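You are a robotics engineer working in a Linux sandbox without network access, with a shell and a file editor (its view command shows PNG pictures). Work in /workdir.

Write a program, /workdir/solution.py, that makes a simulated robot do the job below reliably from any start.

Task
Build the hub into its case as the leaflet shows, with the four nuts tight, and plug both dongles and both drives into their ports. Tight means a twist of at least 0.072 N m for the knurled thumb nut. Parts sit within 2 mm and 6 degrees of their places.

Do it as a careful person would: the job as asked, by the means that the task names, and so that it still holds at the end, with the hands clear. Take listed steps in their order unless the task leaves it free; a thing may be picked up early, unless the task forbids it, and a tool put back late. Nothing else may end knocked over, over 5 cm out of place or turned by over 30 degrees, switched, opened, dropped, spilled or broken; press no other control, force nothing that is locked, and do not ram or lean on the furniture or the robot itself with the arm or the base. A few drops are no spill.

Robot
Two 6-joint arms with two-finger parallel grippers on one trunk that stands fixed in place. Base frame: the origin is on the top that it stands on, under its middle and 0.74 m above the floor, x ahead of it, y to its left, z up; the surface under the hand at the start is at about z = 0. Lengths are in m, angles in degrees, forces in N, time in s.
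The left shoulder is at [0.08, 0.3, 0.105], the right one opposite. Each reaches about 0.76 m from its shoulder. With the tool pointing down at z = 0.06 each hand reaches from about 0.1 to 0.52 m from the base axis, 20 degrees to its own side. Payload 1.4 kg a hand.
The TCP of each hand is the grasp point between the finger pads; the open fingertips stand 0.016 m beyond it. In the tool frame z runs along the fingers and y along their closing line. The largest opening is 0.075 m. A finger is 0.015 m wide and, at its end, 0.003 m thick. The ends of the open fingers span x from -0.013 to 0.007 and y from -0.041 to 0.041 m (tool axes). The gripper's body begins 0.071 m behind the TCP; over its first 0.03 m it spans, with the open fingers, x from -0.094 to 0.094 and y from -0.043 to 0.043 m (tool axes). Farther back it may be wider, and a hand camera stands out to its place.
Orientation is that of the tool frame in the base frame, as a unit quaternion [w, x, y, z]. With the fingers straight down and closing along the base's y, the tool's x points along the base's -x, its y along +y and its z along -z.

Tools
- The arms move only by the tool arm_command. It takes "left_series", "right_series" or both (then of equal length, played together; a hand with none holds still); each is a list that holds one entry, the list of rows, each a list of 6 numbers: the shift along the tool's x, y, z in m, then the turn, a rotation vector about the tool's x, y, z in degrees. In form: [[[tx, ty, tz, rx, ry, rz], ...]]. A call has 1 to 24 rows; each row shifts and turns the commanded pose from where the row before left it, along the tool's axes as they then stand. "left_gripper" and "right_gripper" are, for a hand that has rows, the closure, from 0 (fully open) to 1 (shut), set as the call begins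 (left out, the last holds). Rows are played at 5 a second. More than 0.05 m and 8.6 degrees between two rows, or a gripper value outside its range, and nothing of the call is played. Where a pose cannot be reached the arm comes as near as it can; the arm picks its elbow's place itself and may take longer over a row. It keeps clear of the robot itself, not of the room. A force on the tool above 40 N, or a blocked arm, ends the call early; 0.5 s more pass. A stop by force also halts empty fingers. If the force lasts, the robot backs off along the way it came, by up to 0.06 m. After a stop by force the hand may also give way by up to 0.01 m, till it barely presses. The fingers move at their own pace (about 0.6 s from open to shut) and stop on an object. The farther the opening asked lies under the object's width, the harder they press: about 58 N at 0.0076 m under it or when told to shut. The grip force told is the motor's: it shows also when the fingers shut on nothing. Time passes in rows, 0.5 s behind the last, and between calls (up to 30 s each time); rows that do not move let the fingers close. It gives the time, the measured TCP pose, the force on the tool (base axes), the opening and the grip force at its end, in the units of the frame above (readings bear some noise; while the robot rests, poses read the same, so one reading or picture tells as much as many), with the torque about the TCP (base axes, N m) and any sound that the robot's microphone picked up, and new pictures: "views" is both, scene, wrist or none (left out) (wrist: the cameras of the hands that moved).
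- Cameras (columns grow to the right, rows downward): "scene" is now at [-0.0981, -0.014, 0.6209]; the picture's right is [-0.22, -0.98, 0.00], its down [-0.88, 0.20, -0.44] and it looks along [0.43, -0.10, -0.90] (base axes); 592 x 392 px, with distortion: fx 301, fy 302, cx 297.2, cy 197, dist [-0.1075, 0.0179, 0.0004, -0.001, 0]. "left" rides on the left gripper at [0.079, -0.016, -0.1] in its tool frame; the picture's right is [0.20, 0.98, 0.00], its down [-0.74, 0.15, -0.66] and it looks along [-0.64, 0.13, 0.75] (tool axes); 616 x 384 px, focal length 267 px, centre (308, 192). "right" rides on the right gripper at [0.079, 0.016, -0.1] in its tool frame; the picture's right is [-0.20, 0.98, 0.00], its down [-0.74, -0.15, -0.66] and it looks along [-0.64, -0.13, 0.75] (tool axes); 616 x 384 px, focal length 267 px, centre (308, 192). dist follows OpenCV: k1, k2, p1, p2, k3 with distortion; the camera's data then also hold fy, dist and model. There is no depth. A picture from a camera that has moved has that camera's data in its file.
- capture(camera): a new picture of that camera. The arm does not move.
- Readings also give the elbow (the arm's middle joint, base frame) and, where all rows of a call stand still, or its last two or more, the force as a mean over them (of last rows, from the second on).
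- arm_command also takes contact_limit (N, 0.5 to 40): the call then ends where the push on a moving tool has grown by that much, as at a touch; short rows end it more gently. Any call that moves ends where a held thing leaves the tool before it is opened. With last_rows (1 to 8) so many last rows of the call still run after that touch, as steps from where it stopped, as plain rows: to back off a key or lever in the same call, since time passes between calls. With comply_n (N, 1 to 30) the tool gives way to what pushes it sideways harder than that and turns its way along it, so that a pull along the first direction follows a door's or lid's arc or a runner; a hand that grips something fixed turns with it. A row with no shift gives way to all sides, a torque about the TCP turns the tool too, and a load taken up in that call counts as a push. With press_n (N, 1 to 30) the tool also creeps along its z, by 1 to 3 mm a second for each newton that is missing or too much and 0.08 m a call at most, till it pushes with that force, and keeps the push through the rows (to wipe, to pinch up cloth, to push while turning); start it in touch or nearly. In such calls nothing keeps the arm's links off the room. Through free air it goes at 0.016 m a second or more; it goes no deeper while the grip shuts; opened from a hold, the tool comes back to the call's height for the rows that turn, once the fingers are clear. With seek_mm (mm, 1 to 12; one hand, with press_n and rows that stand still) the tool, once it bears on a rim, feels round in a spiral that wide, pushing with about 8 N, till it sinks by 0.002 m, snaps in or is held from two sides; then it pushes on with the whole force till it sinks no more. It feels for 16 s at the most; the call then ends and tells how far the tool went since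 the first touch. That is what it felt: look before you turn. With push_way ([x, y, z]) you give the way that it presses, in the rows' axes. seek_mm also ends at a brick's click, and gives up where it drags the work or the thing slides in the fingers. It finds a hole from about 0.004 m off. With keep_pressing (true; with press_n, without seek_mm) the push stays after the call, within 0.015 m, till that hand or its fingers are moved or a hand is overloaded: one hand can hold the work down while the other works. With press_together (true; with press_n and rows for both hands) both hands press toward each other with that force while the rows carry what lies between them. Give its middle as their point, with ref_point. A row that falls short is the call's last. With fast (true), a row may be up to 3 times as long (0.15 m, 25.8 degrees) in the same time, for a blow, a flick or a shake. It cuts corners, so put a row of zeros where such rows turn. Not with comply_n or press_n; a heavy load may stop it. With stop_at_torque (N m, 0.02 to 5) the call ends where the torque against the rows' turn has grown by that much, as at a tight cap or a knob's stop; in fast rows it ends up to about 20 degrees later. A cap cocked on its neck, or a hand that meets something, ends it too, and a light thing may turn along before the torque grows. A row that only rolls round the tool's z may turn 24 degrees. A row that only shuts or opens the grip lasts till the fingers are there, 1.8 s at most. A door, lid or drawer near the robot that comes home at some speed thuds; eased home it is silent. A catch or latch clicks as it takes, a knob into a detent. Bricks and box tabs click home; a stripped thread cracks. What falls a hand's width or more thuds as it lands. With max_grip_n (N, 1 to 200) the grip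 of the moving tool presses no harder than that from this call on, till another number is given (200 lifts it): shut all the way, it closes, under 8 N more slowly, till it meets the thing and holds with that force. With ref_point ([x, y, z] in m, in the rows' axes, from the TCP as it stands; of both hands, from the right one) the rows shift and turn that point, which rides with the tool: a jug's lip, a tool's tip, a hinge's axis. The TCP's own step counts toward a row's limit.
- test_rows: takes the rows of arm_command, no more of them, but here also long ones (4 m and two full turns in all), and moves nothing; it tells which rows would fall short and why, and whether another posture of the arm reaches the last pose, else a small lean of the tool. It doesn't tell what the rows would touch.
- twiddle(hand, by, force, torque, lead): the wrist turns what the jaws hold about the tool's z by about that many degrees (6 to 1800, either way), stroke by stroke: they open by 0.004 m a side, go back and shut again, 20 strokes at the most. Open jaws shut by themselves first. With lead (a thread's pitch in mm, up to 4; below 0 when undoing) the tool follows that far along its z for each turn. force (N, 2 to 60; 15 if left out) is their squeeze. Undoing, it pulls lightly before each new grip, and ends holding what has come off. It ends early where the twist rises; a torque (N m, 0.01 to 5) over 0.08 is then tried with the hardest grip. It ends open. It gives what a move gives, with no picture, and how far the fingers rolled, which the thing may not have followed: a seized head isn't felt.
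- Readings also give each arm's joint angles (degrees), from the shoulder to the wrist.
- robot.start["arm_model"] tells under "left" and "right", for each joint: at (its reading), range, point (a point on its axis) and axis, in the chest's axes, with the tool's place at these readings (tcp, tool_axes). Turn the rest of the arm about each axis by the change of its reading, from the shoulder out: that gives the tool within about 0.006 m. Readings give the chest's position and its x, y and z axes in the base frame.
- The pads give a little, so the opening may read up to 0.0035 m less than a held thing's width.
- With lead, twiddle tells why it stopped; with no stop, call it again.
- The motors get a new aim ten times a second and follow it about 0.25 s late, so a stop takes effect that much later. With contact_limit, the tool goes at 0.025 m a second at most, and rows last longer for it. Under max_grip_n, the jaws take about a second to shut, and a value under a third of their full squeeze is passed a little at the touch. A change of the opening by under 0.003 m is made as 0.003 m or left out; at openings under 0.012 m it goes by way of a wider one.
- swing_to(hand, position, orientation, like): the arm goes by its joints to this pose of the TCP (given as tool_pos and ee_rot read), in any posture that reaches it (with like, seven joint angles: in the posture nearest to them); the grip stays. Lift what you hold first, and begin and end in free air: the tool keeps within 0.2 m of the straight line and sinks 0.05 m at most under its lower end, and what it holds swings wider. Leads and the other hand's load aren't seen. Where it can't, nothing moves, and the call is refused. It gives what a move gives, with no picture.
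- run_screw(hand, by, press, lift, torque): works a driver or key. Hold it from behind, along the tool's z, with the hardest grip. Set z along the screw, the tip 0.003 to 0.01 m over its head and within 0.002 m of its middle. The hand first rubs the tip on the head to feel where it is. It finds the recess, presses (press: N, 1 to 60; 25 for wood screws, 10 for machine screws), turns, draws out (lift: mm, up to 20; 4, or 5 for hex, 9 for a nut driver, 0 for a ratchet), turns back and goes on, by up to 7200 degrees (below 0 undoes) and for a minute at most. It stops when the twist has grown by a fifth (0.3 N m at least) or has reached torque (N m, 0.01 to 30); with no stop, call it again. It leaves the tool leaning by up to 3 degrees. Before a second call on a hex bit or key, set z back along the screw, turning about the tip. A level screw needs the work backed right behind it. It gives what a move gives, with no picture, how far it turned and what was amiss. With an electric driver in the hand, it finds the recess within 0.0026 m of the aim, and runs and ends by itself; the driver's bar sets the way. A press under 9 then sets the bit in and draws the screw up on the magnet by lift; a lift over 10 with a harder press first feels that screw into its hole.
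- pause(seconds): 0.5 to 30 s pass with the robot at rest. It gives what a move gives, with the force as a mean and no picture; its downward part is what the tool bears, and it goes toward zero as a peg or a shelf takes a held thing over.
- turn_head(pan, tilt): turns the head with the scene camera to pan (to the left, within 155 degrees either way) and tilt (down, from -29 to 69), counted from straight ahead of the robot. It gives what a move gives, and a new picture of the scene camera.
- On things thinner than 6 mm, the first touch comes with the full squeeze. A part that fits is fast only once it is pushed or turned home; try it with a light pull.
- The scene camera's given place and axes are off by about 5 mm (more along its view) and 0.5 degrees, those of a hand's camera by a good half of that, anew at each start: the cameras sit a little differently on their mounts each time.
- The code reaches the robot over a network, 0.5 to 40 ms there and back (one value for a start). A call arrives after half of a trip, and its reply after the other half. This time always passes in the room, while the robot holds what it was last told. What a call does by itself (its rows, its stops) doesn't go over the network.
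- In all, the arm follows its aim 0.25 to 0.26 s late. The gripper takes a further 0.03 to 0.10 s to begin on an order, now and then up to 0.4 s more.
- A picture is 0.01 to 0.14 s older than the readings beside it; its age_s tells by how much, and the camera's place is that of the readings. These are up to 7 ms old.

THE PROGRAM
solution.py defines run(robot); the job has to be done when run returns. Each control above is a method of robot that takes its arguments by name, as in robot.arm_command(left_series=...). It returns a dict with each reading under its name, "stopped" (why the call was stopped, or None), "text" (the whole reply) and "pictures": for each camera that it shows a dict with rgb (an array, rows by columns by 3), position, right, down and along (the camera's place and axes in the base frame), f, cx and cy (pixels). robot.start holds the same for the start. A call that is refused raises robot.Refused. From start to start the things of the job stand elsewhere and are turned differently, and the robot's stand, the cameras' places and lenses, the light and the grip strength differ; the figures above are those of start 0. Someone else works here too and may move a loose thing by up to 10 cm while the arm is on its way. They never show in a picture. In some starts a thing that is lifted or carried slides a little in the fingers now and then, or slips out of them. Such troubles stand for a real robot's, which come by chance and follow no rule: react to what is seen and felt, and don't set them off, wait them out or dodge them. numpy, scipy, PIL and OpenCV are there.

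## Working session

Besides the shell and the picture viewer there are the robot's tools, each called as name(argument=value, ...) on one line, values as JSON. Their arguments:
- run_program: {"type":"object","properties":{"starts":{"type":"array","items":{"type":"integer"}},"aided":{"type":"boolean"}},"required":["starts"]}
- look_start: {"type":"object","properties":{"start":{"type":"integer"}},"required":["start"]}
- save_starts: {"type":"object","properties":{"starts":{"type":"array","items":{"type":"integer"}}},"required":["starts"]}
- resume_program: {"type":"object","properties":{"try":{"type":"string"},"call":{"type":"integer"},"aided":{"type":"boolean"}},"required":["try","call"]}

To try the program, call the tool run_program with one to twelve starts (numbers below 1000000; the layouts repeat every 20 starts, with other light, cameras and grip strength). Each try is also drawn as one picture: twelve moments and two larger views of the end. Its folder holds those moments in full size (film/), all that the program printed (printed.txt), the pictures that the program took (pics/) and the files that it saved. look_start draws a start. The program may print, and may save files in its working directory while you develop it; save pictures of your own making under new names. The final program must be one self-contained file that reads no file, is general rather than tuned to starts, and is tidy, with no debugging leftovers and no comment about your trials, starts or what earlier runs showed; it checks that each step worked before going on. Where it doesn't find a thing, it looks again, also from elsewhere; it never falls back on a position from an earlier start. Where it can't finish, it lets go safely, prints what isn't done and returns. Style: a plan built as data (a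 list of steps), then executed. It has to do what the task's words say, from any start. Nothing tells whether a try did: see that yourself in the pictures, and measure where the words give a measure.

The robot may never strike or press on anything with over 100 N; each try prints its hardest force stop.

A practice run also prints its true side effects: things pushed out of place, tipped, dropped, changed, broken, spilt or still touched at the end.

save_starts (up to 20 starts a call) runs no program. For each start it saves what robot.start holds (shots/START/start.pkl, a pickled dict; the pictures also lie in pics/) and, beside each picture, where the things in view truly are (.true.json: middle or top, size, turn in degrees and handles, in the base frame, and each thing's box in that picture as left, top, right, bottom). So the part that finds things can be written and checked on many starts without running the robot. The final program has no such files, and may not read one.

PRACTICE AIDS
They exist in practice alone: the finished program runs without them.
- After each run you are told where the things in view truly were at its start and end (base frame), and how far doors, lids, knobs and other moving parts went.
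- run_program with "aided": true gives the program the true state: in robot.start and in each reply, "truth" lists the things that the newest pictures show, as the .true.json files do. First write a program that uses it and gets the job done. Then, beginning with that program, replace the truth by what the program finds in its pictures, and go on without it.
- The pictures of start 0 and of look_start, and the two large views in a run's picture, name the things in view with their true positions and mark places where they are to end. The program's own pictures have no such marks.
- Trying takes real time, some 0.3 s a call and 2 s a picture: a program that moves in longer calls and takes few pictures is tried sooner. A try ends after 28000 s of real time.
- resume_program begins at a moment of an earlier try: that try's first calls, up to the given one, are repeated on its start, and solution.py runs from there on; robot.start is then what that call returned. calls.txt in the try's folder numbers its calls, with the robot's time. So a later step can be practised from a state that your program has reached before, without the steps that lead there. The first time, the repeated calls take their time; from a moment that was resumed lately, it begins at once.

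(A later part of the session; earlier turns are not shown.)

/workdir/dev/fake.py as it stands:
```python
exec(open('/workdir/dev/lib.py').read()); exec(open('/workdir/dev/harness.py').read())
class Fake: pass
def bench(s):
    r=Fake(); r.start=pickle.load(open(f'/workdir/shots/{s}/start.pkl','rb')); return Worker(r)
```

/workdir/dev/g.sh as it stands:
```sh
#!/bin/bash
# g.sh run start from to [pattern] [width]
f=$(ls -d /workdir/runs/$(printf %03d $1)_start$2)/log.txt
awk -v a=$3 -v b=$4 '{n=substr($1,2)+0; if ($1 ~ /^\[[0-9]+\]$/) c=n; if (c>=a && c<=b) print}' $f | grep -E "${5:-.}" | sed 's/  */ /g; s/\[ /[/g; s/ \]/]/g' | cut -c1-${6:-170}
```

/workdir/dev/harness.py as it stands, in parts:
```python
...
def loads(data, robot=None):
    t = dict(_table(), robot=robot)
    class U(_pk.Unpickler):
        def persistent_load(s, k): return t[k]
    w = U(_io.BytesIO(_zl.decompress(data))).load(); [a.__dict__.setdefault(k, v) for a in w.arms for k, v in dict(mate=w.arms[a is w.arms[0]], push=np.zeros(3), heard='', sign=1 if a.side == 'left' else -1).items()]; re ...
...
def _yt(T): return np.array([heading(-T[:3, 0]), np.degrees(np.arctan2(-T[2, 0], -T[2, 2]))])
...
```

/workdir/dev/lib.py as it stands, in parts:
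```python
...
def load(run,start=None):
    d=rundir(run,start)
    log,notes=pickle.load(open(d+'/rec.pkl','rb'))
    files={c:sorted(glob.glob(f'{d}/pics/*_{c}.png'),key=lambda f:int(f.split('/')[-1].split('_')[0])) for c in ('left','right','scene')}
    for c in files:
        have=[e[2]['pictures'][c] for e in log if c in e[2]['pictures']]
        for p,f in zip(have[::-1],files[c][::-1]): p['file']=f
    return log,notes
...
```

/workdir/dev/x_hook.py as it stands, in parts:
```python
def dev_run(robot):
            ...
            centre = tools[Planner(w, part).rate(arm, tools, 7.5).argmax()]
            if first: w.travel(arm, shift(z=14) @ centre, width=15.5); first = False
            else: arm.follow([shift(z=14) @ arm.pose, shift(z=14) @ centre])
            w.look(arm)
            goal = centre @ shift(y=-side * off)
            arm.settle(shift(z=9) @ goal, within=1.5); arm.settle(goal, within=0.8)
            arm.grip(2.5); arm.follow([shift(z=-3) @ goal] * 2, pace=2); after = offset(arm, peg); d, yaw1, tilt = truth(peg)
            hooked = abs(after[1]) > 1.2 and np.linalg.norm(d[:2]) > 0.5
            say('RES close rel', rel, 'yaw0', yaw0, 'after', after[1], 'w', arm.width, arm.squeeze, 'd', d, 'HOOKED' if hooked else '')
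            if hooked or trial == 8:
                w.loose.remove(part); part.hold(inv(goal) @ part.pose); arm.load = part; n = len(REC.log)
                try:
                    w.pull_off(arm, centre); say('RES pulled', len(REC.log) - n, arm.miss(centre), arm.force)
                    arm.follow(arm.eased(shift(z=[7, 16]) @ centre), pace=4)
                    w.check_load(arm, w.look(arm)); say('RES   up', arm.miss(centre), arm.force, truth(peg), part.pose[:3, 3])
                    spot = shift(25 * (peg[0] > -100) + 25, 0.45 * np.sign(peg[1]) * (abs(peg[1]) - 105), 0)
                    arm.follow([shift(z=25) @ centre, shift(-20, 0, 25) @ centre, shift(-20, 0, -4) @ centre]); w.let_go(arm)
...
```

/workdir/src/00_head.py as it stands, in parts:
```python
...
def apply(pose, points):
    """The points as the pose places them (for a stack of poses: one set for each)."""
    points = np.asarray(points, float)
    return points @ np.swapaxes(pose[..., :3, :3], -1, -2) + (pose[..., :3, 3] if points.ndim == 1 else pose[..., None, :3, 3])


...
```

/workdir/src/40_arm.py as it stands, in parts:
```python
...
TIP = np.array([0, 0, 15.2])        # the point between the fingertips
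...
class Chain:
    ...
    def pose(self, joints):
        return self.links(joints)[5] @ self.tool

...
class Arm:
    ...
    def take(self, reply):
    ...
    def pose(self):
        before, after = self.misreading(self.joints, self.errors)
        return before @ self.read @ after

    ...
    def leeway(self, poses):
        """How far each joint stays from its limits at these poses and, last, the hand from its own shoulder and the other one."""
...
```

run_program(starts=[25,28,35,33,34,26,21,24,29,37,38,32], aided=true)

```text
start 25: the program ran to its end; ended at 371 s after 244 calls; force stops 0; side effects: none; picture: runs/038_start25/film.png
truly, at the start (base frame, m): soldered hub middle [0.321, 0.18, 0.028], turned -90.0 degrees; case cover middle [0.321, -0.09, 0.026], turned -90.0 degrees; knurled thumb nut middle [0.412, -0.196, 0.005], turned -113.0 degrees; knurled thumb nut middle [0.318, -0.131, 0.015], turned -63.0 degrees; knurled thumb nut middle [0.286, -0.047, 0.015], turned 37.0 degrees; knurled thumb nut middle [0.28, -0.079, 0.015], turned 51.0 degrees; short dongle middle [0.399, 0.155, 0.023], turned -90.0 degrees; long drive middle [0.387, -0.11, 0.023], turned -90.0 degrees; short dongle middle [0.399, -0.065, 0.023], turned -90.0 degrees; long drive middle [0.387, 0.2, 0.023], turned -90.0 degrees; yellow towel middle [0.311, 0.431, 0.022], its own corners [[0.363, 0.542, 0.007], [0.267, 0.53, 0.001], [0.25, 0.473, 0.009], [0.389, 0.339, 0.001]], 20% lying open; teal t-shirt middle [0.268, -0.529, 0.046], its own corners (two of the hem, then the upper outer ends) [[0.169, -0.486, 0.002], [0.201, -0.505, 0.001], [0.171, -0.569, 0.03], [0.171, -0.554, 0.004]], the middle of its top edge [0.326, -0.55, 0.078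], 12% lying open; case bottom middle [0.311, 0.045, 0.043], turned -90.0 degrees; case kit board middle [0.321, 0.045, 0.015], turned -90.0 degrees; hub case leaflet middle [0.591, 0.047, 0.133], turned -91.0 degrees
truly, at the end (base frame, m): soldered hub middle [0.321, 0.18, 0.028], turned -90.0 degrees; case cover middle [0.32, -0.09, 0.026], turned -90.0 degrees; short spacer middle [0.188, 0.151, 0.014], turned -87.0 degrees; short spacer middle [0.206, 0.186, 0.019], turned -88.0 degrees; long spacer middle [0.174, 0.213, 0.016], turned 131.0 degrees; knurled thumb nut middle [0.317, -0.131, 0.015], turned -63.0 degrees; knurled thumb nut middle [0.285, -0.047, 0.015], turned 37.0 degrees; knurled thumb nut middle [0.279, -0.079, 0.015], turned 51.0 degrees; short dongle middle [0.399, 0.155, 0.023], turned -90.0 degrees; long drive middle [0.386, -0.11, 0.023], turned -90.0 degrees; short dongle middle [0.398, -0.065, 0.023], turned -90.0 degrees; long drive middle [0.387, 0.2, 0.023], turned -90.0 degrees; teal t-shirt middle [0.268, -0.529, 0.046], its own corners (two of the hem, then the upper outer ends) [[0.169, -0.486, 0.002], [0.201, -0.505, 0.001], [0.171, -0.569, 0.03], [0.171, -0.554, 0.004]], the middle of its top edge [0.326, -0.55, 0.078], 12% lying open; case bottom middle [0.311, 0.045, 0.043], turned -90.0 degrees; case kit board middle [0.32, 0.045, 0.015], turned -90.0 degrees; yellow towel middle [0.311, 0.431, 0.022], its own corners [[0.363, 0.542, 0.007], [0.267, 0.53, 0.001], [0.25, 0.473, 0.009], [0.389, 0.339, 0.001]], 20% lying open
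[244] ENDED the left arm did not get through

start 28: the program ran to its end; ended at 281 s after 183 calls; force stops 0; side effects: none; picture: runs/038_start28/film.png
truly, at the start (base frame, m): soldered hub middle [0.321, 0.23, 0.028], turned -90.0 degrees; case cover middle [0.321, -0.04, 0.026], turned -90.0 degrees; knurled thumb nut middle [0.441, -0.118, 0.015], turned 109.0 degrees; knurled thumb nut middle [0.293, 0.271, 0.015], turned 70.0 degrees; knurled thumb nut middle [0.349, 0.147, 0.015], turned -77.0 degrees; knurled thumb nut middle [0.437, 0.273, 0.015], turned -2.0 degrees; short dongle middle [0.399, 0.205, 0.023], turned -90.0 degrees; long drive middle [0.387, -0.06, 0.023], turned -90.0 degrees; short dongle middle [0.399, -0.015, 0.023], turned -90.0 degrees; long drive middle [0.387, 0.25, 0.023], turned -90.0 degrees; yellow towel middle [0.311, 0.481, 0.022], its own corners [[0.363, 0.592, 0.007], [0.267, 0.58, 0.001], [0.25, 0.523, 0.009], [0.389, 0.389, 0.001]], 20% lying open; teal t-shirt middle [0.268, -0.479, 0.046], its own corners (two of the hem, then the upper outer ends) [[0.169, -0.436, 0.002], [0.201, -0.455, 0.001], [0.171, -0.519, 0.03], [0.171, -0.504, 0.004]], the middle of its top edge [0.326, -0.5, 0.078], 12% lying open; case bottom middle [0.311, 0.095, 0.043], turned -90.0 degrees; case kit board middle [0.321, 0.095, 0.015], turned -90.0 degrees; hub case leaflet middle [0.589, 0.106, 0.133], turned -91.0 degrees
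truly, at the end (base frame, m): soldered hub middle [0.321, 0.23, 0.028], turned -90.0 degrees; case cover middle [0.321, -0.04, 0.026], turned -90.0 degrees; short spacer middle [0.207, 0.2, 0.019], turned -87.0 degrees; long spacer middle [0.211, 0.106, 0.016], turned -59.0 degrees; short spacer middle [0.206, 0.236, 0.019], turned -90.0 degrees; long spacer middle [0.242, 0.191, 0.016], turned 20.0 degrees; knurled thumb nut middle [0.349, 0.147, 0.015], turned -77.0 degrees; short dongle middle [0.399, 0.205, 0.023], turned -90.0 degrees; long drive middle [0.387, -0.06, 0.023], turned -90.0 degrees; short dongle middle [0.399, -0.015, 0.023], turned -90.0 degrees; long drive middle [0.387, 0.25, 0.023], turned -90.0 degrees; case bottom middle [0.311, 0.095, 0.043], turned -90.0 degrees; teal t-shirt middle [0.268, -0.479, 0.046], its own corners (two of the hem, then the upper outer ends) [[0.169, -0.436, 0.002], [0.201, -0.455, 0.001], [0.171, -0.519, 0.03], [0.171, -0.504, 0.004]], the middle of its top edge [0.326, -0.5, 0.078], 12% lying open; case kit board middle [0.321, 0.095, 0.015], turned -90.0 degrees; yellow towel middle [0.311, 0.481, 0.022], its own corners [[0.363, 0.592, 0.007], [0.267, 0.58, 0.001], [0.25, 0.523, 0.009], [0.389, 0.389, 0.001]], 20% lying open; hub case leaflet middle [0.589, 0.106, 0.133], turned -91.0 degrees
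[183] ENDED the left arm did not get through

start 35: the program ran to its end; ended at 317 s after 223 calls; force stops 0; side effects: none; picture: runs/038_start35/film.png
truly, at the start (base frame, m): soldered hub middle [0.371, 0.13, 0.028], turned -90.0 degrees; case cover middle [0.371, -0.14, 0.026], turned -90.0 degrees; knurled thumb nut middle [0.402, 0.197, 0.015], turned -92.0 degrees; knurled thumb nut middle [0.442, -0.081, 0.015], turned -90.0 degrees; short dongle middle [0.449, 0.105, 0.023], turned -90.0 degrees; long drive middle [0.437, -0.16, 0.023], turned -90.0 degrees; short dongle middle [0.449, -0.115, 0.023], turned -90.0 degrees; long drive middle [0.437, 0.15, 0.023], turned -90.0 degrees; yellow towel middle [0.361, 0.381, 0.022], its own corners [[0.413, 0.492, 0.007], [0.317, 0.48, 0.001], [0.3, 0.423, 0.009], [0.439, 0.289, 0.001]], 20% lying open; teal t-shirt middle [0.318, -0.579, 0.046], its own corners (two of the hem, then the upper outer ends) [[0.219, -0.536, 0.002], [0.251, -0.555, 0.001], [0.221, -0.619, 0.03], [0.221, -0.604, 0.004]], the middle of its top edge [0.376, -0.6, 0.078], 12% lying open; case bottom middle [0.361, -0.005, 0.043], turned -90.0 degrees; case kit board middle [0.371, -0.005, 0.015], turned -90.0 degrees; hub case leaflet middle [0.642, 0.01, 0.133], turned -92.0 degrees
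truly, at the end (base frame, m): soldered hub middle [0.37, 0.129, 0.028], turned -90.0 degrees; case cover middle [0.371, -0.141, 0.026], turned -90.0 degrees; short spacer middle [0.236, 0.1, 0.014], turned -61.0 degrees; long spacer middle [0.177, -0.046, 0.006], turned -70.0 degrees; short spacer middle [0.236, 0.135, 0.014], turned -95.0 degrees; long spacer middle [0.292, -0.029, 0.016], turned -114.0 degrees; short spacer middle [0.236, -0.11, 0.014], turned -98.0 degrees; long spacer middle [0.255, -0.053, 0.016], turned 0.0 degrees; short spacer middle [0.239, -0.146, 0.014], turned -63.0 degrees; long spacer middle [0.215, -0.128, 0.007], turned 61.0 degrees; knurled thumb nut middle [0.401, 0.196, 0.015], turned -92.0 degrees; long drive middle [0.437, -0.161, 0.023], turned -90.0 degrees; short dongle middle [0.449, -0.116, 0.023], turned -90.0 degrees; long drive middle [0.436, 0.149, 0.023], turned -90.0 degrees; case bottom middle [0.361, -0.006, 0.043], turned -90.0 degrees; teal t-shirt middle [0.318, -0.579, 0.046], its own corners (two of the hem, then the upper outer ends) [[0.219, -0.536, 0.002], [0.251, -0.555, 0.001], [0.221, -0.619, 0.03], [0.221, -0.604, 0.004]], the middle of its top edge [0.376, -0.6, 0.078], 12% lying open

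start 33: the program ran to its end; ended at 358 s after 220 calls; force stops 0; side effects: none; picture: runs/038_start33/film.png
truly, at the start (base frame, m): soldered hub middle [0.371, 0.03, 0.028], turned -90.0 degrees; case cover middle [0.371, -0.24, 0.026], turned -90.0 degrees; knurled thumb nut middle [0.439, -0.163, 0.015], turned 142.0 degrees; knurled thumb nut middle [0.463, 0.15, 0.006], turned 149.0 degrees; short dongle middle [0.449, 0.005, 0.023], turned -90.0 degrees; long drive middle [0.437, -0.26, 0.023], turned -90.0 degrees; short dongle middle [0.449, -0.215, 0.023], turned -90.0 degrees; long drive middle [0.437, 0.05, 0.023], turned -90.0 degrees; yellow towel middle [0.361, 0.281, 0.022], its own corners [[0.413, 0.392, 0.007], [0.317, 0.38, 0.001], [0.3, 0.323, 0.009], [0.439, 0.189, 0.001]], 20% lying open; case bottom middle [0.361, -0.105, 0.043], turned -90.0 degrees; case kit board middle [0.371, -0.105, 0.015], turned -90.0 degrees; hub case leaflet middle [0.638, -0.082, 0.133], turned -90.0 degrees; teal t-shirt middle [0.318, -0.679, 0.046], its own corners (two of the hem, then the upper outer ends) [[0.219, -0.636, 0.002], [0.251, -0.655, 0.001], [0.221, -0.719, 0.03], [0.221, -0.704, 0.004]], the middle of its top edge [0.376, -0.7, 0.078], 12% lying open; blue test lead middle [0.393, 0.72, 0.002]
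truly, at the end (base frame, m): soldered hub middle [0.371, 0.031, 0.028], turned -90.0 degrees; case cover middle [0.37, -0.239, 0.026], turned -90.0 degrees; short spacer middle [0.235, -0.001, 0.014], turned -93.0 degrees; short spacer middle [0.258, 0.036, 0.021], turned -117.0 degrees; long spacer middle [0.211, -0.014, 0.006], turned -45.0 degrees; long spacer middle [0.164, -0.258, 0.006], turned -30.0 degrees; knurled thumb nut middle [0.438, -0.162, 0.015], turned 142.0 degrees; knurled thumb nut middle [0.421, -0.037, 0.015], turned -92.0 degrees; short dongle middle [0.449, 0.005, 0.023], turned -90.0 degrees; long drive middle [0.436, -0.259, 0.023], turned -90.0 degrees; short dongle middle [0.448, -0.215, 0.023], turned -90.0 degrees; long drive middle [0.437, 0.05, 0.023], turned -90.0 degrees; case bottom middle [0.361, -0.104, 0.043], turned -90.0 degrees; case kit board middle [0.37, -0.104, 0.015], turned -90.0 degrees; teal t-shirt middle [0.318, -0.679, 0.046], its own corners (two of the hem, then the upper outer ends) [[0.219, -0.636, 0.002], [0.251, -0.655, 0.001], [0.221, -0.719, 0.03], [0.221, -0.704, 0.004]], the middle of its top edge [0.376, -0.7, 0.078], 12% lying open; yellow towel middle [0.361, 0.281, 0.022], its own corners [[0.413, 0.392, 0.007], [0.317, 0.38, 0.001], [0.3, 0.323, 0.009], [0.439, 0.189, 0.001]], 20% lying open

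start 34: the program ran to its end; ended at 325 s after 214 calls; force stops 0; side effects: none; picture: runs/038_start34/film.png
truly, at the start (base frame, m): soldered hub middle [0.371, 0.13, 0.028], turned -90.0 degrees; case cover middle [0.371, -0.14, 0.026], turned -90.0 degrees; knurled thumb nut middle [0.501, -0.167, 0.015], turned 68.0 degrees; knurled thumb nut middle [0.373, 0.188, 0.015], turned -108.0 degrees; short dongle middle [0.449, 0.105, 0.023], turned -90.0 degrees; long drive middle [0.437, -0.16, 0.023], turned -90.0 degrees; short dongle middle [0.449, -0.115, 0.023], turned -90.0 degrees; long drive middle [0.437, 0.15, 0.023], turned -90.0 degrees; yellow towel middle [0.361, 0.381, 0.022], its own corners [[0.413, 0.492, 0.007], [0.317, 0.48, 0.001], [0.3, 0.423, 0.009], [0.439, 0.289, 0.001]], 20% lying open; teal t-shirt middle [0.318, -0.579, 0.046], its own corners (two of the hem, then the upper outer ends) [[0.219, -0.536, 0.002], [0.251, -0.555, 0.001], [0.221, -0.619, 0.03], [0.221, -0.604, 0.004]], the middle of its top edge [0.376, -0.6, 0.078], 12% lying open; case bottom middle [0.361, -0.005, 0.043], turned -90.0 degrees; hub case leaflet middle [0.645, -0.106, 0.133], turned -91.0 degrees; case kit board middle [0.371, -0.005, 0.015], turned -90.0 degrees
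truly, at the end (base frame, m): soldered hub middle [0.37, 0.13, 0.028], turned -90.0 degrees; case cover middle [0.371, -0.14, 0.026], turned -90.0 degrees; short spacer middle [0.236, 0.1, 0.014], turned -69.0 degrees; long spacer middle [0.312, 0.128, 0.016], turned -151.0 degrees; short spacer middle [0.239, 0.136, 0.014], turned -115.0 degrees; long spacer middle [0.319, 0.074, 0.016], turned -159.0 degrees; long spacer middle [0.274, -0.008, 0.016], turned -105.0 degrees; knurled thumb nut middle [0.431, 0.024, 0.015], turned -69.0 degrees; knurled thumb nut middle [0.501, -0.167, 0.015], turned 68.0 degrees; short dongle middle [0.448, 0.105, 0.023], turned -90.0 degrees; long drive middle [0.436, -0.16, 0.023], turned -90.0 degrees; short dongle middle [0.448, -0.115, 0.023], turned -90.0 degrees; long drive middle [0.436, 0.15, 0.023], turned -90.0 degrees; teal t-shirt middle [0.318, -0.579, 0.046], its own corners (two of the hem, then the upper outer ends) [[0.219, -0.536, 0.002], [0.251, -0.555, 0.001], [0.221, -0.619, 0.03], [0.221, -0.604, 0.004]], the middle of its top edge [0.376, -0.6, 0.078], 12% lying open; case bottom middle [0.36, -0.005, 0.043], turned -90.0 degrees; case kit board middle [0.37, -0.005, 0.015], turned -90.0 degrees

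start 26: the program ran to its end; ended at 247 s after 169 calls; force stops 0; side effects: none; picture: runs/038_start26/film.png
truly, at the start (base frame, m): soldered hub middle [0.371, 0.18, 0.028], turned -90.0 degrees; case cover middle [0.371, -0.09, 0.026], turned -90.0 degrees; knurled thumb nut middle [0.489, 0.065, 0.015], turned 50.0 degrees; knurled thumb nut middle [0.41, 0.129, 0.015], turned -80.0 degrees; knurled thumb nut middle [0.503, 0.11, 0.015], turned 29.0 degrees; short dongle middle [0.449, 0.155, 0.023], turned -90.0 degrees; long drive middle [0.437, -0.11, 0.023], turned -90.0 degrees; short dongle middle [0.449, -0.065, 0.023], turned -90.0 degrees; long drive middle [0.437, 0.2, 0.023], turned -90.0 degrees; yellow towel middle [0.361, 0.431, 0.022], its own corners [[0.413, 0.542, 0.007], [0.317, 0.53, 0.001], [0.3, 0.473, 0.009], [0.439, 0.339, 0.001]], 20% lying open; teal t-shirt middle [0.318, -0.529, 0.046], its own corners (two of the hem, then the upper outer ends) [[0.219, -0.486, 0.002], [0.251, -0.505, 0.001], [0.221, -0.569, 0.03], [0.221, -0.554, 0.004]], the middle of its top edge [0.376, -0.55, 0.078], 12% lying open; case bottom middle [0.361, 0.045, 0.043], turned -90.0 degrees; case kit board middle [0.371, 0.045, 0.015], turned -90.0 degrees; hub case leaflet middle [0.65, 0.035, 0.133], turned -90.0 degrees
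truly, at the end (base frame, m): soldered hub middle [0.371, 0.18, 0.028], turned -90.0 degrees; case cover middle [0.37, -0.09, 0.026], turned -90.0 degrees; short spacer middle [0.238, 0.15, 0.014], turned -70.0 degrees; short spacer middle [0.236, 0.187, 0.014], turned -65.0 degrees; long spacer middle [0.198, 0.205, 0.006], turned 129.0 degrees; knurled thumb nut middle [0.488, 0.065, 0.015], turned 50.0 degrees; knurled thumb nut middle [0.5, 0.016, 0.015], turned -55.0 degrees; knurled thumb nut middle [0.41, 0.129, 0.015], turned -80.0 degrees; knurled thumb nut middle [0.502, 0.11, 0.015], turned 29.0 degrees; short dongle middle [0.449, 0.155, 0.023], turned -90.0 degrees; long drive middle [0.436, -0.11, 0.023], turned -90.0 degrees; short dongle middle [0.448, -0.065, 0.023], turned -90.0 degrees; long drive middle [0.437, 0.2, 0.023], turned -90.0 degrees; teal t-shirt middle [0.318, -0.529, 0.046], its own corners (two of the hem, then the upper outer ends) [[0.219, -0.486, 0.002], [0.251, -0.505, 0.001], [0.221, -0.569, 0.03], [0.221, -0.554, 0.004]], the middle of its top edge [0.376, -0.55, 0.078], 12% lying open; case bottom middle [0.36, 0.045, 0.043], turned -90.0 degrees; case kit board middle [0.37, 0.045, 0.015], turned -90.0 degrees

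start 21: the program ran to its end; ended at 329 s after 211 calls; force stops 0; side effects: none; picture: runs/038_start21/film.png
truly, at the start (base frame, m): soldered hub middle [0.371, 0.23, 0.028], turned -90.0 degrees; case cover middle [0.371, -0.04, 0.026], turned -90.0 degrees; knurled thumb nut middle [0.405, -0.131, 0.006], turned 0.0 degrees; knurled thumb nut middle [0.348, 0.01, 0.015], turned 174.0 degrees; knurled thumb nut middle [0.328, 0.192, 0.015], turned -82.0 degrees; short dongle middle [0.449, 0.205, 0.023], turned -90.0 degrees; long drive middle [0.437, -0.06, 0.023], turned -90.0 degrees; short dongle middle [0.449, -0.015, 0.023], turned -90.0 degrees; long drive middle [0.437, 0.25, 0.023], turned -90.0 degrees; yellow towel middle [0.361, 0.481, 0.022], its own corners [[0.413, 0.592, 0.007], [0.317, 0.58, 0.001], [0.3, 0.523, 0.009], [0.439, 0.389, 0.001]], 20% lying open; teal t-shirt middle [0.318, -0.479, 0.046], its own corners (two of the hem, then the upper outer ends) [[0.219, -0.436, 0.002], [0.251, -0.455, 0.001], [0.221, -0.519, 0.03], [0.221, -0.504, 0.004]], the middle of its top edge [0.376, -0.5, 0.078], 12% lying open; case bottom middle [0.361, 0.095, 0.043], turned -90.0 degrees; case kit board middle [0.371, 0.095, 0.015], turned -90.0 degrees; hub case leaflet middle [0.645, 0.082, 0.133], turned -91.0 degrees
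truly, at the end (base frame, m): soldered hub middle [0.371, 0.23, 0.028], turned -90.0 degrees; case cover middle [0.371, -0.04, 0.026], turned -90.0 degrees; short spacer middle [0.258, 0.201, 0.019], turned -113.0 degrees; short spacer middle [0.237, 0.235, 0.014], turned -111.0 degrees; knurled thumb nut middle [0.498, 0.017, 0.015], turned 91.0 degrees; knurled thumb nut middle [0.348, 0.01, 0.015], turned 173.0 degrees; knurled thumb nut middle [0.328, 0.192, 0.015], turned -82.0 degrees; short dongle middle [0.449, 0.205, 0.023], turned -90.0 degrees; long drive middle [0.437, -0.06, 0.023], turned -90.0 degrees; short dongle middle [0.449, -0.015, 0.023], turned -90.0 degrees; long drive middle [0.437, 0.25, 0.023], turned -90.0 degrees; teal t-shirt middle [0.318, -0.479, 0.046], its own corners (two of the hem, then the upper outer ends) [[0.219, -0.436, 0.002], [0.251, -0.455, 0.001], [0.221, -0.519, 0.03], [0.221, -0.504, 0.004]], the middle of its top edge [0.376, -0.5, 0.078], 12% lying open; case bottom middle [0.361, 0.095, 0.043], turned -90.0 degrees; case kit board middle [0.371, 0.095, 0.015], turned -90.0 degrees; yellow towel middle [0.361, 0.481, 0.022], its own corners [[0.413, 0.592, 0.007], [0.317, 0.58, 0.001], [0.3, 0.523, 0.009], [0.439, 0.389, 0.001]], 20% lying open; hub case leaflet middle [0.645, 0.082, 0.133], turned -91.0 degrees

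start 24: the program ran to its end; ended at 452 s after 328 calls; force stops 0; side effects: none; picture: runs/038_start24/film.png
truly, at the start (base frame, m): soldered hub middle [0.371, 0.18, 0.028], turned -90.0 degrees; case cover middle [0.371, -0.09, 0.026], turned -90.0 degrees; knurled thumb nut middle [0.49, 0.249, 0.015], turned -107.0 degrees; knurled thumb nut middle [0.34, 0.253, 0.015], turned -151.0 degrees; short dongle middle [0.449, 0.155, 0.023], turned -90.0 degrees; long drive middle [0.437, -0.11, 0.023], turned -90.0 degrees; short dongle middle [0.449, -0.065, 0.023], turned -90.0 degrees; long drive middle [0.437, 0.2, 0.023], turned -90.0 degrees; yellow towel middle [0.361, 0.431, 0.022], its own corners [[0.413, 0.542, 0.007], [0.317, 0.53, 0.001], [0.3, 0.473, 0.009], [0.439, 0.339, 0.001]], 20% lying open; teal t-shirt middle [0.318, -0.529, 0.046], its own corners (two of the hem, then the upper outer ends) [[0.219, -0.486, 0.002], [0.251, -0.505, 0.001], [0.221, -0.569, 0.03], [0.221, -0.554, 0.004]], the middle of its top edge [0.376, -0.55, 0.078], 12% lying open; case bottom middle [0.361, 0.045, 0.043], turned -90.0 degrees; case kit board middle [0.371, 0.045, 0.015], turned -90.0 degrees; hub case leaflet middle [0.635, 0.068, 0.133], turned -89.0 degrees
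truly, at the end (base frame, m): soldered hub middle [0.371, 0.18, 0.028], turned -90.0 degrees; case cover middle [0.371, -0.09, 0.026], turned -90.0 degrees; short spacer middle [0.254, 0.148, 0.02], turned -85.0 degrees; short spacer middle [0.235, 0.186, 0.014], turned -114.0 degrees; long spacer middle [0.249, 0.006, 0.016], turned -122.0 degrees; short spacer middle [0.237, -0.057, 0.014], turned -64.0 degrees; long spacer middle [0.211, -0.047, 0.006], turned 100.0 degrees; short spacer middle [0.237, -0.096, 0.014], turned -53.0 degrees; long spacer middle [0.181, -0.077, 0.006], turned -95.0 degrees; knurled thumb nut middle [0.49, 0.249, 0.015], turned -107.0 degrees; knurled thumb nut middle [0.34, 0.253, 0.015], turned -151.0 degrees; short dongle middle [0.449, 0.155, 0.023], turned -90.0 degrees; long drive middle [0.437, -0.11, 0.023], turned -90.0 degrees; short dongle middle [0.449, -0.065, 0.023], turned -90.0 degrees; long drive middle [0.437, 0.2, 0.023], turned -90.0 degrees; teal t-shirt middle [0.318, -0.529, 0.046], its own corners (two of the hem, then the upper outer ends) [[0.219, -0.486, 0.002], [0.251, -0.505, 0.001], [0.221, -0.569, 0.03], [0.221, -0.554, 0.004]], the middle of its top edge [0.376, -0.55, 0.078], 12% lying open

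start 29: the program ran to its end; ended at 435 s after 281 calls; force stops 0; side effects: none; picture: runs/038_start29/film.png
truly, at the start (base frame, m): soldered hub middle [0.371, 0.08, 0.028], turned -90.0 degrees; case cover middle [0.371, -0.19, 0.026], turned -90.0 degrees; knurled thumb nut middle [0.407, 0.187, 0.005], turned -136.0 degrees; knurled thumb nut middle [0.364, 0.176, 0.006], turned -151.0 degrees; knurled thumb nut middle [0.46, -0.253, 0.015], turned 3.0 degrees; knurled thumb nut middle [0.504, -0.081, 0.015], turned -164.0 degrees; short dongle middle [0.449, 0.055, 0.023], turned -90.0 degrees; long drive middle [0.437, -0.21, 0.023], turned -90.0 degrees; short dongle middle [0.449, -0.165, 0.023], turned -90.0 degrees; long drive middle [0.437, 0.1, 0.023], turned -90.0 degrees; yellow towel middle [0.361, 0.331, 0.022], its own corners [[0.413, 0.442, 0.007], [0.317, 0.43, 0.001], [0.3, 0.373, 0.009], [0.439, 0.239, 0.001]], 20% lying open; case bottom middle [0.361, -0.055, 0.043], turned -90.0 degrees; case kit board middle [0.371, -0.055, 0.015], turned -90.0 degrees; teal t-shirt middle [0.318, -0.629, 0.046], its own corners (two of the hem, then the upper outer ends) [[0.219, -0.586, 0.002], [0.251, -0.605, 0.001], [0.221, -0.669, 0.03], [0.221, -0.654, 0.004]], the middle of its top edge [0.376, -0.65, 0.078], 12% lying open; hub case leaflet middle [0.644, -0.034, 0.133], turned -89.0 degrees
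truly, at the end (base frame, m): soldered hub middle [0.37, 0.08, 0.028], turned -90.0 degrees; case cover middle [0.371, -0.19, 0.026], turned -90.0 degrees; short spacer middle [0.238, 0.048, 0.014], turned -24.0 degrees; long spacer middle [0.235, -0.075, 0.016], turned 116.0 degrees; short spacer middle [0.236, 0.085, 0.014], turned -67.0 degrees; long spacer middle [0.322, 0.116, 0.016], turned 78.0 degrees; short spacer middle [0.236, -0.16, 0.014], turned -110.0 degrees; long spacer middle [0.171, 0.017, 0.006], turned 42.0 degrees; short spacer middle [0.236, -0.195, 0.014], turned -39.0 degrees; knurled thumb nut middle [0.407, 0.187, 0.005], turned -136.0 degrees; knurled thumb nut middle [0.364, 0.176, 0.006], turned -151.0 degrees; short dongle middle [0.448, 0.055, 0.023], turned -90.0 degrees; long drive middle [0.437, -0.21, 0.023], turned -90.0 degrees; short dongle middle [0.449, -0.165, 0.023], turned -90.0 degrees; long drive middle [0.436, 0.1, 0.023], turned -90.0 degrees; case bottom middle [0.361, -0.055, 0.043], turned -90.0 degrees

start 37: the program ran to its end; ended at 371 s after 253 calls; force stops 0; side effects: none; picture: runs/038_start37/film.png
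truly, at the start (base frame, m): soldered hub middle [0.271, 0.18, 0.028], turned -90.0 degrees; case cover middle [0.271, -0.09, 0.026], turned -90.0 degrees; knurled thumb nut middle [0.321, -0.158, 0.015], turned 174.0 degrees; knurled thumb nut middle [0.399, 0.208, 0.015], turned -152.0 degrees; knurled thumb nut middle [0.418, -0.003, 0.015], turned 164.0 degrees; knurled thumb nut middle [0.279, 0.117, 0.015], turned -86.0 degrees; short dongle middle [0.349, 0.155, 0.023], turned -90.0 degrees; long drive middle [0.337, -0.11, 0.023], turned -90.0 degrees; short dongle middle [0.349, -0.065, 0.023], turned -90.0 degrees; long drive middle [0.337, 0.2, 0.023], turned -90.0 degrees; yellow towel middle [0.261, 0.431, 0.022], its own corners [[0.313, 0.542, 0.007], [0.217, 0.53, 0.001], [0.2, 0.473, 0.009], [0.339, 0.339, 0.001]], 20% lying open; hub case leaflet middle [0.543, 0.1, 0.133], turned -89.0 degrees; teal t-shirt middle [0.218, -0.529, 0.046], its own corners (two of the hem, then the upper outer ends) [[0.119, -0.486, 0.002], [0.151, -0.505, 0.001], [0.121, -0.569, 0.03], [0.121, -0.554, 0.004]], the middle of its top edge [0.276, -0.55, 0.078], 12% lying open; case bottom middle [0.261, 0.045, 0.043], turned -90.0 degrees; case kit board middle [0.271, 0.045, 0.015], turned -90.0 degrees
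truly, at the end (base frame, m): soldered hub middle [0.271, 0.18, 0.028], turned -90.0 degrees; case cover middle [0.271, -0.09, 0.026], turned -90.0 degrees; short spacer middle [0.156, 0.15, 0.019], turned -71.0 degrees; long spacer middle [0.216, 0.096, 0.016], turned 32.0 degrees; short spacer middle [0.156, 0.186, 0.019], turned -90.0 degrees; long spacer middle [0.148, 0.244, 0.016], turned 68.0 degrees; short spacer middle [0.134, -0.094, 0.014], turned -69.0 degrees; long spacer middle [0.15, -0.131, 0.016], turned 10.0 degrees; knurled thumb nut middle [0.321, -0.158, 0.015], turned 174.0 degrees; knurled thumb nut middle [0.418, -0.003, 0.015], turned 164.0 degrees; knurled thumb nut middle [0.279, 0.117, 0.015], turned -86.0 degrees; long drive middle [0.336, -0.11, 0.023], turned -90.0 degrees; short dongle middle [0.349, -0.065, 0.023], turned -90.0 degrees; case bottom middle [0.261, 0.045, 0.043], turned -90.0 degrees; case kit board middle [0.271, 0.045, 0.015], turned -90.0 degrees; teal t-shirt middle [0.218, -0.529, 0.046], its own corners (two of the hem, then the upper outer ends) [[0.119, -0.486, 0.002], [0.151, -0.505, 0.001], [0.121, -0.569, 0.03], [0.121, -0.554, 0.004]], the middle of its top edge [0.276, -0.55, 0.078], 12% lying open
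[253] ENDED the left arm did not get through

start 38: the program ran to its end; ended at 447 s after 312 calls; force stops 0; side effects: none; picture: runs/038_start38/film.png
truly, at the start (base frame, m): soldered hub middle [0.371, 0.13, 0.028], turned -90.0 degrees; case cover middle [0.371, -0.14, 0.026], turned -90.0 degrees; knurled thumb nut middle [0.368, 0.21, 0.015], turned -85.0 degrees; knurled thumb nut middle [0.433, -0.212, 0.015], turned 46.0 degrees; short dongle middle [0.449, 0.105, 0.023], turned -90.0 degrees; long drive middle [0.437, -0.16, 0.023], turned -90.0 degrees; short dongle middle [0.449, -0.115, 0.023], turned -90.0 degrees; long drive middle [0.437, 0.15, 0.023], turned -90.0 degrees; yellow towel middle [0.361, 0.381, 0.022], its own corners [[0.413, 0.492, 0.007], [0.317, 0.48, 0.001], [0.3, 0.423, 0.009], [0.439, 0.289, 0.001]], 20% lying open; teal t-shirt middle [0.318, -0.579, 0.046], its own corners (two of the hem, then the upper outer ends) [[0.219, -0.536, 0.002], [0.251, -0.555, 0.001], [0.221, -0.619, 0.03], [0.221, -0.604, 0.004]], the middle of its top edge [0.376, -0.6, 0.078], 12% lying open; case bottom middle [0.361, -0.005, 0.043], turned -90.0 degrees; case kit board middle [0.371, -0.005, 0.015], turned -90.0 degrees; hub case leaflet middle [0.642, -0.04, 0.133], turned -90.0 degrees
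truly, at the end (base frame, m): soldered hub middle [0.371, 0.13, 0.028], turned -90.0 degrees; case cover middle [0.37, -0.14, 0.026], turned -90.0 degrees; short spacer middle [0.236, 0.099, 0.014], turned -105.0 degrees; long spacer middle [0.303, 0.173, 0.016], turned -165.0 degrees; short spacer middle [0.236, 0.133, 0.014], turned -78.0 degrees; knurled thumb nut middle [0.37, -0.058, 0.015], turned 9.0 degrees; knurled thumb nut middle [0.372, 0.05, 0.015], turned -130.0 degrees; long drive middle [0.437, -0.16, 0.023], turned -90.0 degrees; short dongle middle [0.449, -0.115, 0.023], turned -90.0 degrees; long drive middle [0.437, 0.15, 0.023], turned -90.0 degrees; case bottom middle [0.361, -0.005, 0.043], turned -90.0 degrees; teal t-shirt middle [0.318, -0.579, 0.046], its own corners (two of the hem, then the upper outer ends) [[0.219, -0.536, 0.002], [0.251, -0.555, 0.001], [0.221, -0.619, 0.03], [0.221, -0.604, 0.004]], the middle of its top edge [0.376, -0.6, 0.078], 12% lying open; case kit board middle [0.371, -0.005, 0.015], turned -90.0 degrees; yellow towel middle [0.361, 0.381, 0.022], its own corners [[0.413, 0.492, 0.007], [0.317, 0.48, 0.001], [0.3, 0.423, 0.009], [0.439, 0.289, 0.001]], 20% lying open; hub case leaflet middle [0.642, -0.04, 0.133], turned -90.0 degrees

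start 32: the program ran to its end; ended at 378 s after 265 calls; force stops 0; side effects: none; picture: runs/038_start32/film.png
truly, at the start (base frame, m): soldered hub middle [0.271, 0.18, 0.028], turned -90.0 degrees; case cover middle [0.271, -0.09, 0.026], turned -90.0 degrees; knurled thumb nut middle [0.231, 0.127, 0.015], turned 30.0 degrees; knurled thumb nut middle [0.392, 0.033, 0.015], turned -53.0 degrees; knurled thumb nut middle [0.266, -0.018, 0.015], turned 177.0 degrees; knurled thumb nut middle [0.228, -0.004, 0.015], turned -177.0 degrees; short dongle middle [0.349, 0.155, 0.023], turned -90.0 degrees; long drive middle [0.337, -0.11, 0.023], turned -90.0 degrees; short dongle middle [0.349, -0.065, 0.023], turned -90.0 degrees; long drive middle [0.337, 0.2, 0.023], turned -90.0 degrees; yellow towel middle [0.261, 0.431, 0.022], its own corners [[0.313, 0.542, 0.007], [0.217, 0.53, 0.001], [0.2, 0.473, 0.009], [0.339, 0.339, 0.001]], 20% lying open; hub case leaflet middle [0.543, 0.069, 0.133], turned -91.0 degrees; teal t-shirt middle [0.218, -0.529, 0.046], its own corners (two of the hem, then the upper outer ends) [[0.119, -0.486, 0.002], [0.151, -0.505, 0.001], [0.121, -0.569, 0.03], [0.121, -0.554, 0.004]], the middle of its top edge [0.276, -0.55, 0.078], 12% lying open; case bottom middle [0.261, 0.045, 0.043], turned -90.0 degrees; case kit board middle [0.271, 0.045, 0.015], turned -90.0 degrees
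truly, at the end (base frame, m): soldered hub middle [0.271, 0.18, 0.028], turned -90.0 degrees; case cover middle [0.271, -0.09, 0.026], turned -90.0 degrees; short spacer middle [0.156, 0.15, 0.019], turned -90.0 degrees; short spacer middle [0.156, 0.186, 0.019], turned -90.0 degrees; long spacer middle [0.158, 0.086, 0.016], turned -117.0 degrees; short spacer middle [0.136, -0.058, 0.014], turned -45.0 degrees; long spacer middle [0.142, -0.027, 0.016], turned -4.0 degrees; short spacer middle [0.136, -0.095, 0.014], turned -33.0 degrees; knurled thumb nut middle [0.231, 0.127, 0.015], turned 30.0 degrees; knurled thumb nut middle [0.266, -0.018, 0.015], turned 177.0 degrees; knurled thumb nut middle [0.228, -0.004, 0.015], turned -177.0 degrees; long drive middle [0.337, -0.11, 0.023], turned -90.0 degrees; short dongle middle [0.349, -0.065, 0.023], turned -90.0 degrees; case bottom middle [0.261, 0.045, 0.043], turned -90.0 degrees; teal t-shirt middle [0.218, -0.529, 0.046], its own corners (two of the hem, then the upper outer ends) [[0.119, -0.486, 0.002], [0.151, -0.505, 0.001], [0.121, -0.569, 0.03], [0.121, -0.554, 0.004]], the middle of its top edge [0.276, -0.55, 0.078], 12% lying open; case kit board middle [0.271, 0.045, 0.015], turned -90.0 degrees
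[265] ENDED the left arm did not get through
```

```bash
cd /workdir; grep -h "RES close" runs/038*/log.txt | wc -l; for s in 25 28 35 33 34 26 21 24 29 37 38 32; do echo == $s; dev/g.sh 38 $s 0 999 'HOOKED|binds|RES pulled|FAILED|RES   up|ENDED|! |RES gone' 175 | grep -v 'stops so far' | sed 's/RES close //; s/array//g; s/np.float64//g' | grep -vE 'pulled 1 ' | awk '/HOOKED|binds|FAILED|ENDED|!|gone|pulled/{print}' | cut -c1-150; done
```

```text
207
== 25
[91] rel 0 yaw0 -67.0 after -1.54 w 6.3 28.3 d [-2. -1. 2.] HOOKED
[92] binds [1.73 0.23 -0.11] [-0.91 -3.1 -3.2]
[94] binds [1.45 0.06 -0.44] [-0.1 1.3 -4.2]
[96] RES pulled 5 [0.99 0.59 -4.62] [0.6 -0.2 -2.1]
[213] rel 45 yaw0 -90.0 after 2.57 w 6.6 28.8 d [1. -1. 2.] HOOKED
[214] binds [-0.37 1.03 -0.08] [0.1 -0.2 -6.]
[216] RES pulled 3 [1.31 -1.56 -5.41] [-0.4 0.2 -1.6]
[244] ! arm_command None ["left hand out of reach, approached as far as the arm can: row 11 (row 11: the arm would meet the robot's body; short by 0.0
[244] ENDED the left arm did not get through
== 28
[122] rel 45 yaw0 -78.0 after 2.07 w 6.0 51.0 d [2. -1. 1.] HOOKED
[123] binds [-1.06 1.32 -0.65] [-0.6 -2.2 -0.6]
[125] RES pulled 3 [-0.13 -0.04 -3.9] [-0. 0.9 -1.1]
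[140] rel 45 yaw0 -90.0 after 1.31 w 6.3 50.8 d [1. 0. 2.] HOOKED
[183] ! arm_command None ["left hand out of reach, approached as far as the arm can: row 11 (row 11: the arm would meet the robot's body; short by 0.0
[183] ENDED the left arm did not get through
== 35
[60] rel 0 yaw0 -90.0 after -2.24 w 6.4 26.0 d [0. 2. 2.] HOOKED
[61] binds [0.09 -1.54 -0.74] [-0.8 1.3 -1.3]
[63] binds [0.88 -1.11 -1.13] [-2.3 -0.8 -5.4]
[65] RES pulled 5 [-1.66 2.82 -4.51] [1. 0.2 -1.2]
[106] rel 0 yaw0 -62.0 after -1.67 w 6.2 25.8 d [-2. 0. 2.] HOOKED
[107] binds [1.16 -0.1 -0.09] [-3.8 -2.8 -6.2]
[109] RES pulled 3 [-0.07 1.31 -4.4] [1. 0.3 -1.4]
[217] rel 45 yaw0 -90.0 after 1.44 w 6.2 49.5 d [-2. -2. 1.] HOOKED
== 33
[114] rel 0 yaw0 -37.0 after -1.7 w 5.9 46.9 d [-2. 0. 2.] HOOKED
[115] binds [2.02 1.05 -1.08] [-0.2 -0.3 -3.2]
[117] binds [2.01 0.2 -1.02] [1.61 1.59 -4.7]
[119] RES pulled 5 [1.33 -1.56 -5.09] [0.49 -0.7 -0.6]
[168] rel 45 yaw0 -69.0 after -1.33 w 6.2 31.2 d [-2. 1. 2.] HOOKED
[169] binds [1.1 -0.9 -0.48] [-0.89 1.01 -3.3]
[171] RES pulled 3 [1.71 0.64 -4.17] [0.3 -0.1 -0.6]
[187] rel 0 yaw0 -90.0 after -2.22 w 6.2 45.8 d [2. 0. 2.] HOOKED
[188] binds [0.59 -0.4 -0.47] [-2.67 4.32 -3.8]
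[190] RES pulled 3 [-0.2 0.46 -5.15] [-0.01 -0.7 -1.]
[205] rel 0 yaw0 -90.0 after -3.15 w 6.2 30.7 d [3. 1. 2.] HOOKED
[206] binds [-2.13 -0.02 -1.31] [-0.18 2.7 -0.1]
[208] binds [-1.93 0.07 -2.01] [-2.68 2.42 -2.6]
[210] binds [-1.58 -0.09 -2.08] [-0.49 1.3 -3.2]
[212] binds [-1.64 1.34 -2.06] [-0.39 0.7 -3.4]
[214] binds [-1.58 0.58 -2.35] [-0.59 1.3 -3.2]
[216] binds [-1.3 2.04 -1.91] [-0.89 1.01 -3.8]
[219] RES FAILED the spacer does not come off its peg (([2., 0., 2.]), -117.0, 5)
== 34
[61] rel 0 yaw0 -103.0 after 1.58 w 6.2 55.5 d [0. -2. 4.] HOOKED
[130] rel 0 yaw0 -117.0 after -4.36 w 5.9 35.5 d [0. 5. 3.] HOOKED
[156] rel 45 yaw0 -90.0 after -3.18 w 6.5 36.3 d [1. 1. 2.] HOOKED
[157] binds [-0.71 -1.06 -0.62] [-2.42 2.38 -3.6]
[159] RES pulled 3 [-0.06 -0.66 -4.73] [-0.4 -0.2 -1.3]
[202] rel 0 yaw0 -95.0 after -1.85 w 6.2 48.2 d [0. 2. 2.] HOOKED
[203] binds [0.02 -1.84 -0.93] [-1.2 0.69 -5.5]
[205] binds [-0.4 -1.3 -0.77] [-0.7 -0. -4.3]
[207] binds [0.33 -1.79 -1.07] [-0.39 -1.4 -3.1]
[209] RES pulled 7 [0.7 0.14 -5.33] [-0.2 0.1 -1.7]
== 26
[76] rel 0 yaw0 -88.0 after 2.18 w 6.3 52.2 d [2. 0. 2.] HOOKED
[91] rel 0 yaw0 -90.0 after 2.19 w 6.3 51.4 d [1. 0. 2.] HOOKED
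[92] binds [0.64 0.32 0.06] [-0.91 0.59 -1.6]
[94] binds [1.3 0.3 -3.77] [-0.3 -0.5 -1.9]
[96] RES pulled 5 [0.64 -0.02 -4.12] [0.5 0.1 -0.4]
[111] rel 0 yaw0 -90.0 after -2.42 w 6.3 52.9 d [0. 2. 2.] HOOKED
[112] binds [0.75 -1.32 -1.1] [-0.22 2.4 -0.8]
[114] RES pulled 3 [-0.13 0.81 -5.26] [0.01 -0.9 -0.5]
[163] rel 0 yaw0 -70.0 after -1.87 w 5.9 32.9 d [1. 2. 2.] HOOKED
== 21
[70] rel 45 yaw0 -97.0 after -1.72 w 6.2 47.0 d [-2. 1. 1.] HOOKED
[108] rel 0 yaw0 -96.0 after -1.8 w 6.2 47.8 d [-2. 0. 1.] HOOKED
[109] binds [0.84 1.7 -3.53] [-0.4 -0.1 -1.1]
[111] binds [-0.75 1.86 -3.26] [-0. 0.2 -1.7]
[113] RES pulled 5 [1.25 0.87 -4.66] [1.49 1.41 -1.1]
[162] RES gone [2. 1. 0.] 8
[203] rel 0 yaw0 -93.0 after 2.03 w 6.2 29.5 d [0. -2. 1.] HOOKED
[204] binds [1.15 1.38 -0.23] [-2.4 -0.31 -3.]
[206] RES pulled 3 [1.13 -0.37 -4.36] [-0. 0.8 -1.]
== 24
[219] binds [0.58 0.9 -3.68] [0. -0.3 -0.9]
[221] RES pulled 3 [1.11 -0. -4.07] [0.4 0. -0.4]
[248] RES gone [-1. -1. 2.] 0
[320] rel 45 yaw0 -118.0 after 1.28 w 6.0 53.7 d [-1. -1. 1.] HOOKED
[321] binds [0.53 1.92 -1.21] [-1.01 1.29 -6.7]
[323] RES pulled 3 [0.39 -0.91 -5.02] [0.1 -0.5 -1.3]
== 29
[83] rel 45 yaw0 -58.0 after 2.26 w 6.5 33.0 d [1. -1. 1.] HOOKED
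[84] binds [-0.77 1.45 0.31] [-0.3 -0.4 -3.2]
[86] RES pulled 3 [1.44 -0.25 -4.71] [-0.01 1.7 -1.2]
[169] rel 0 yaw0 -115.0 after -2.0 w 6.1 34.9 d [1. 2. 2.] HOOKED
[170] binds [-0.91 -1.5 -0.68] [-1.3 1. -3.1]
[172] binds [-0.49 -1.44 -0.72] [-1.1 -0.4 -4.1]
[174] binds [-0.07 -1.61 -1.16] [-0.8 -0.5 -5.2]
[176] binds [0.84 0.56 -1.] [-0.8 -1.5 -3.6]
[178] RES pulled 9 [1.33 0.92 -4.47] [-0.5 -0. -1.3]
[240] rel 0 yaw0 -23.0 after -2.09 w 6.1 34.1 d [1. 0. 2.] HOOKED
[241] binds [-0.91 -0.33 -3.56] [-0.11 1.8 -2.4]
[243] RES pulled 3 [1.98 0.71 -4.26] [-0. 0.1 -1.5]
[265] rel 45 yaw0 -87.0 after -2.75 w 6.1 53.6 d [0. 1. 2.] HOOKED
[266] binds [-1.67 -1.05 -0.96] [0.6 -1. -0.2]
[268] binds [-1.61 -0.99 -0.9] [-1.5 1.5 -4.1]
[270] binds [-1.47 -0.85 -1.31] [-0.8 0.3 -3.9]
[272] binds [-1.36 -0.84 -1.13] [-1.6 0.5 -4.6]
[274] binds [0.82 -1.4 -3.26] [-3.3 0.99 -2.7]
[276] RES pulled 11 [0.47 -1.18 -3.8] [-0.3 -0.4 -2.3]
== 37
[253] ! arm_command None ["left hand out of reach, approached as far as the arm can: row 10 (row 10: the arm would meet the robot's body; short by 0.0
[253] ENDED the left arm did not get through
== 38
[147] rel 45 yaw0 -90.0 after -1.63 w 6.2 49.2 d [-1. 1. 1.] HOOKED
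[246] binds [0.81 0.82 0.05] [-3.78 2.43 -5.3]
[248] RES pulled 3 [0.23 -1.27 -5.26] [1.3 -0.21 -1.1]
[304] rel 0 yaw0 -84.0 after 2.19 w 6.4 29.7 d [0. -2. 2.] HOOKED
[305] binds [0.33 0.83 -0.18] [0.1 0.4 -1.6]
[307] RES pulled 3 [0.89 0.28 -4.83] [-0.4 0.2 -1.3]
== 32
[235] binds [0.53 0.95 -3.28] [0.71 1.6 -1.1]
[237] RES pulled 3 [-0.25 0.43 -4.81] [0.4 0.9 -0.9]
[265] ! arm_command None ["left hand out of reach, approached as far as the arm can: row 7 (row 7: the arm would meet the robot's body; short by 0.0 m
[265] ENDED the left arm did not get through
```

```bash
cd /workdir; cat > /tmp/t.py <<'E'
exec(open('/workdir/dev/fake.py').read())
import re
for r,s,c in ((38,25,244),(38,28,183),(38,37,253),(38,32,265),(36,33,351),(36,37,202),(36,37,368)):
    log,notes=load(r,s); n=[n for n in notes if n['call']<=c][-1]; w=loads(n['state']); name,k,rep=log[c]
    side='left' if 'left_series' in k else 'right'; arm=w.arms[side=='right']; arm.take(rep)
    t=[x for x in rep if 'reach' in x or 'meet' in x]
    print(r,s,c,side,len(k[side+'_series'][0]),'tip',apply(arm.pose,TIP).round(),'base',(1000*np.array(rep[side+'_tool_pos'])).round(),'j',arm.joints.round(),'yt',_yt(arm.pose).round(),'lee',arm.leeway(arm.pose[None]).round()[0],str(rep[t[0]])[:110])
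E
OMP_NUM_THREADS=1 python /tmp/t.py
```

```text
38 25 244 left 18 tip [-111.  138.   32.] base [208. 193.  46.] j [ 34. -22. 140.  48.  89.   3.] yt [-29.  18.] lee [139.  66.  20.  40.  79. 113.  -7.  37.] row 11 (row 11: the arm would meet the robot's body; short by 0.0 m and 5.0 degrees)
38 28 183 left 18 tip [-109.  103.   32.] base [206. 199.  48.] j [ 34. -30. 144.  46.  93.  12.] yt [-25.  20.] lee [139.  58.  16.  42.  77. 104.  -7.  38.] row 11 (row 11: the arm would meet the robot's body; short by 0.001 m and 8.0 degrees)
38 37 253 left 18 tip [-115.  103.   31.] base [151. 147.  48.] j [ 58. -20. 138.  51.  86. -13.] yt [-74.  10.] lee [115.  68.  22.  37.  76. 103.   6.  32.] row 10 (row 10: the arm would meet the robot's body; short by 0.0 m and 8.0 degrees)
38 32 265 left 18 tip [-113.  102.   31.] base [149. 152.  48.] j [ 52. -28. 143.  50.  74. -33.] yt [-92.  20.] lee [122.  60.  17.  38.  64.  83.   5.  33.] row 7 (row 7: the arm would meet the robot's body; short by 0.0 m and 5.0 degrees)
36 33 351 right 24 tip [-141. -145.   29.] base [ 229. -251.   45.] j [ 30. -17. 138.  52. 103.  -6.] yt [34.  7.] lee [143.  71.  22.  36.  67. 110.  -1.  39.] row 12 (row 12: the arm would meet the robot's body; short by 0.001 m and 4.0 degrees)
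36 37 202 left 22 tip [-117.  142.   35.] base [150. 187.  52.] j [ 52. -27. 141.  59.  83. -31.] yt [-87.   8.] lee [121.  61.  19.  29.  73.  85.   2.  36.] row 5 (row 5: the arm would meet the robot's body; short by 0.005 m and 6.0 degrees)
36 37 368 left 21 tip [-125.  199.   42.] base [140. 238.  57.] j [ 62. -13. 137.  72.  98. -24.] yt [-89. -20.] lee [111.  75.  23.  16.  72.  92.   2.  32.] row 21 (row 21: the arm would meet the robot's body; short by 0.012 m and 0.0 degrees)
```

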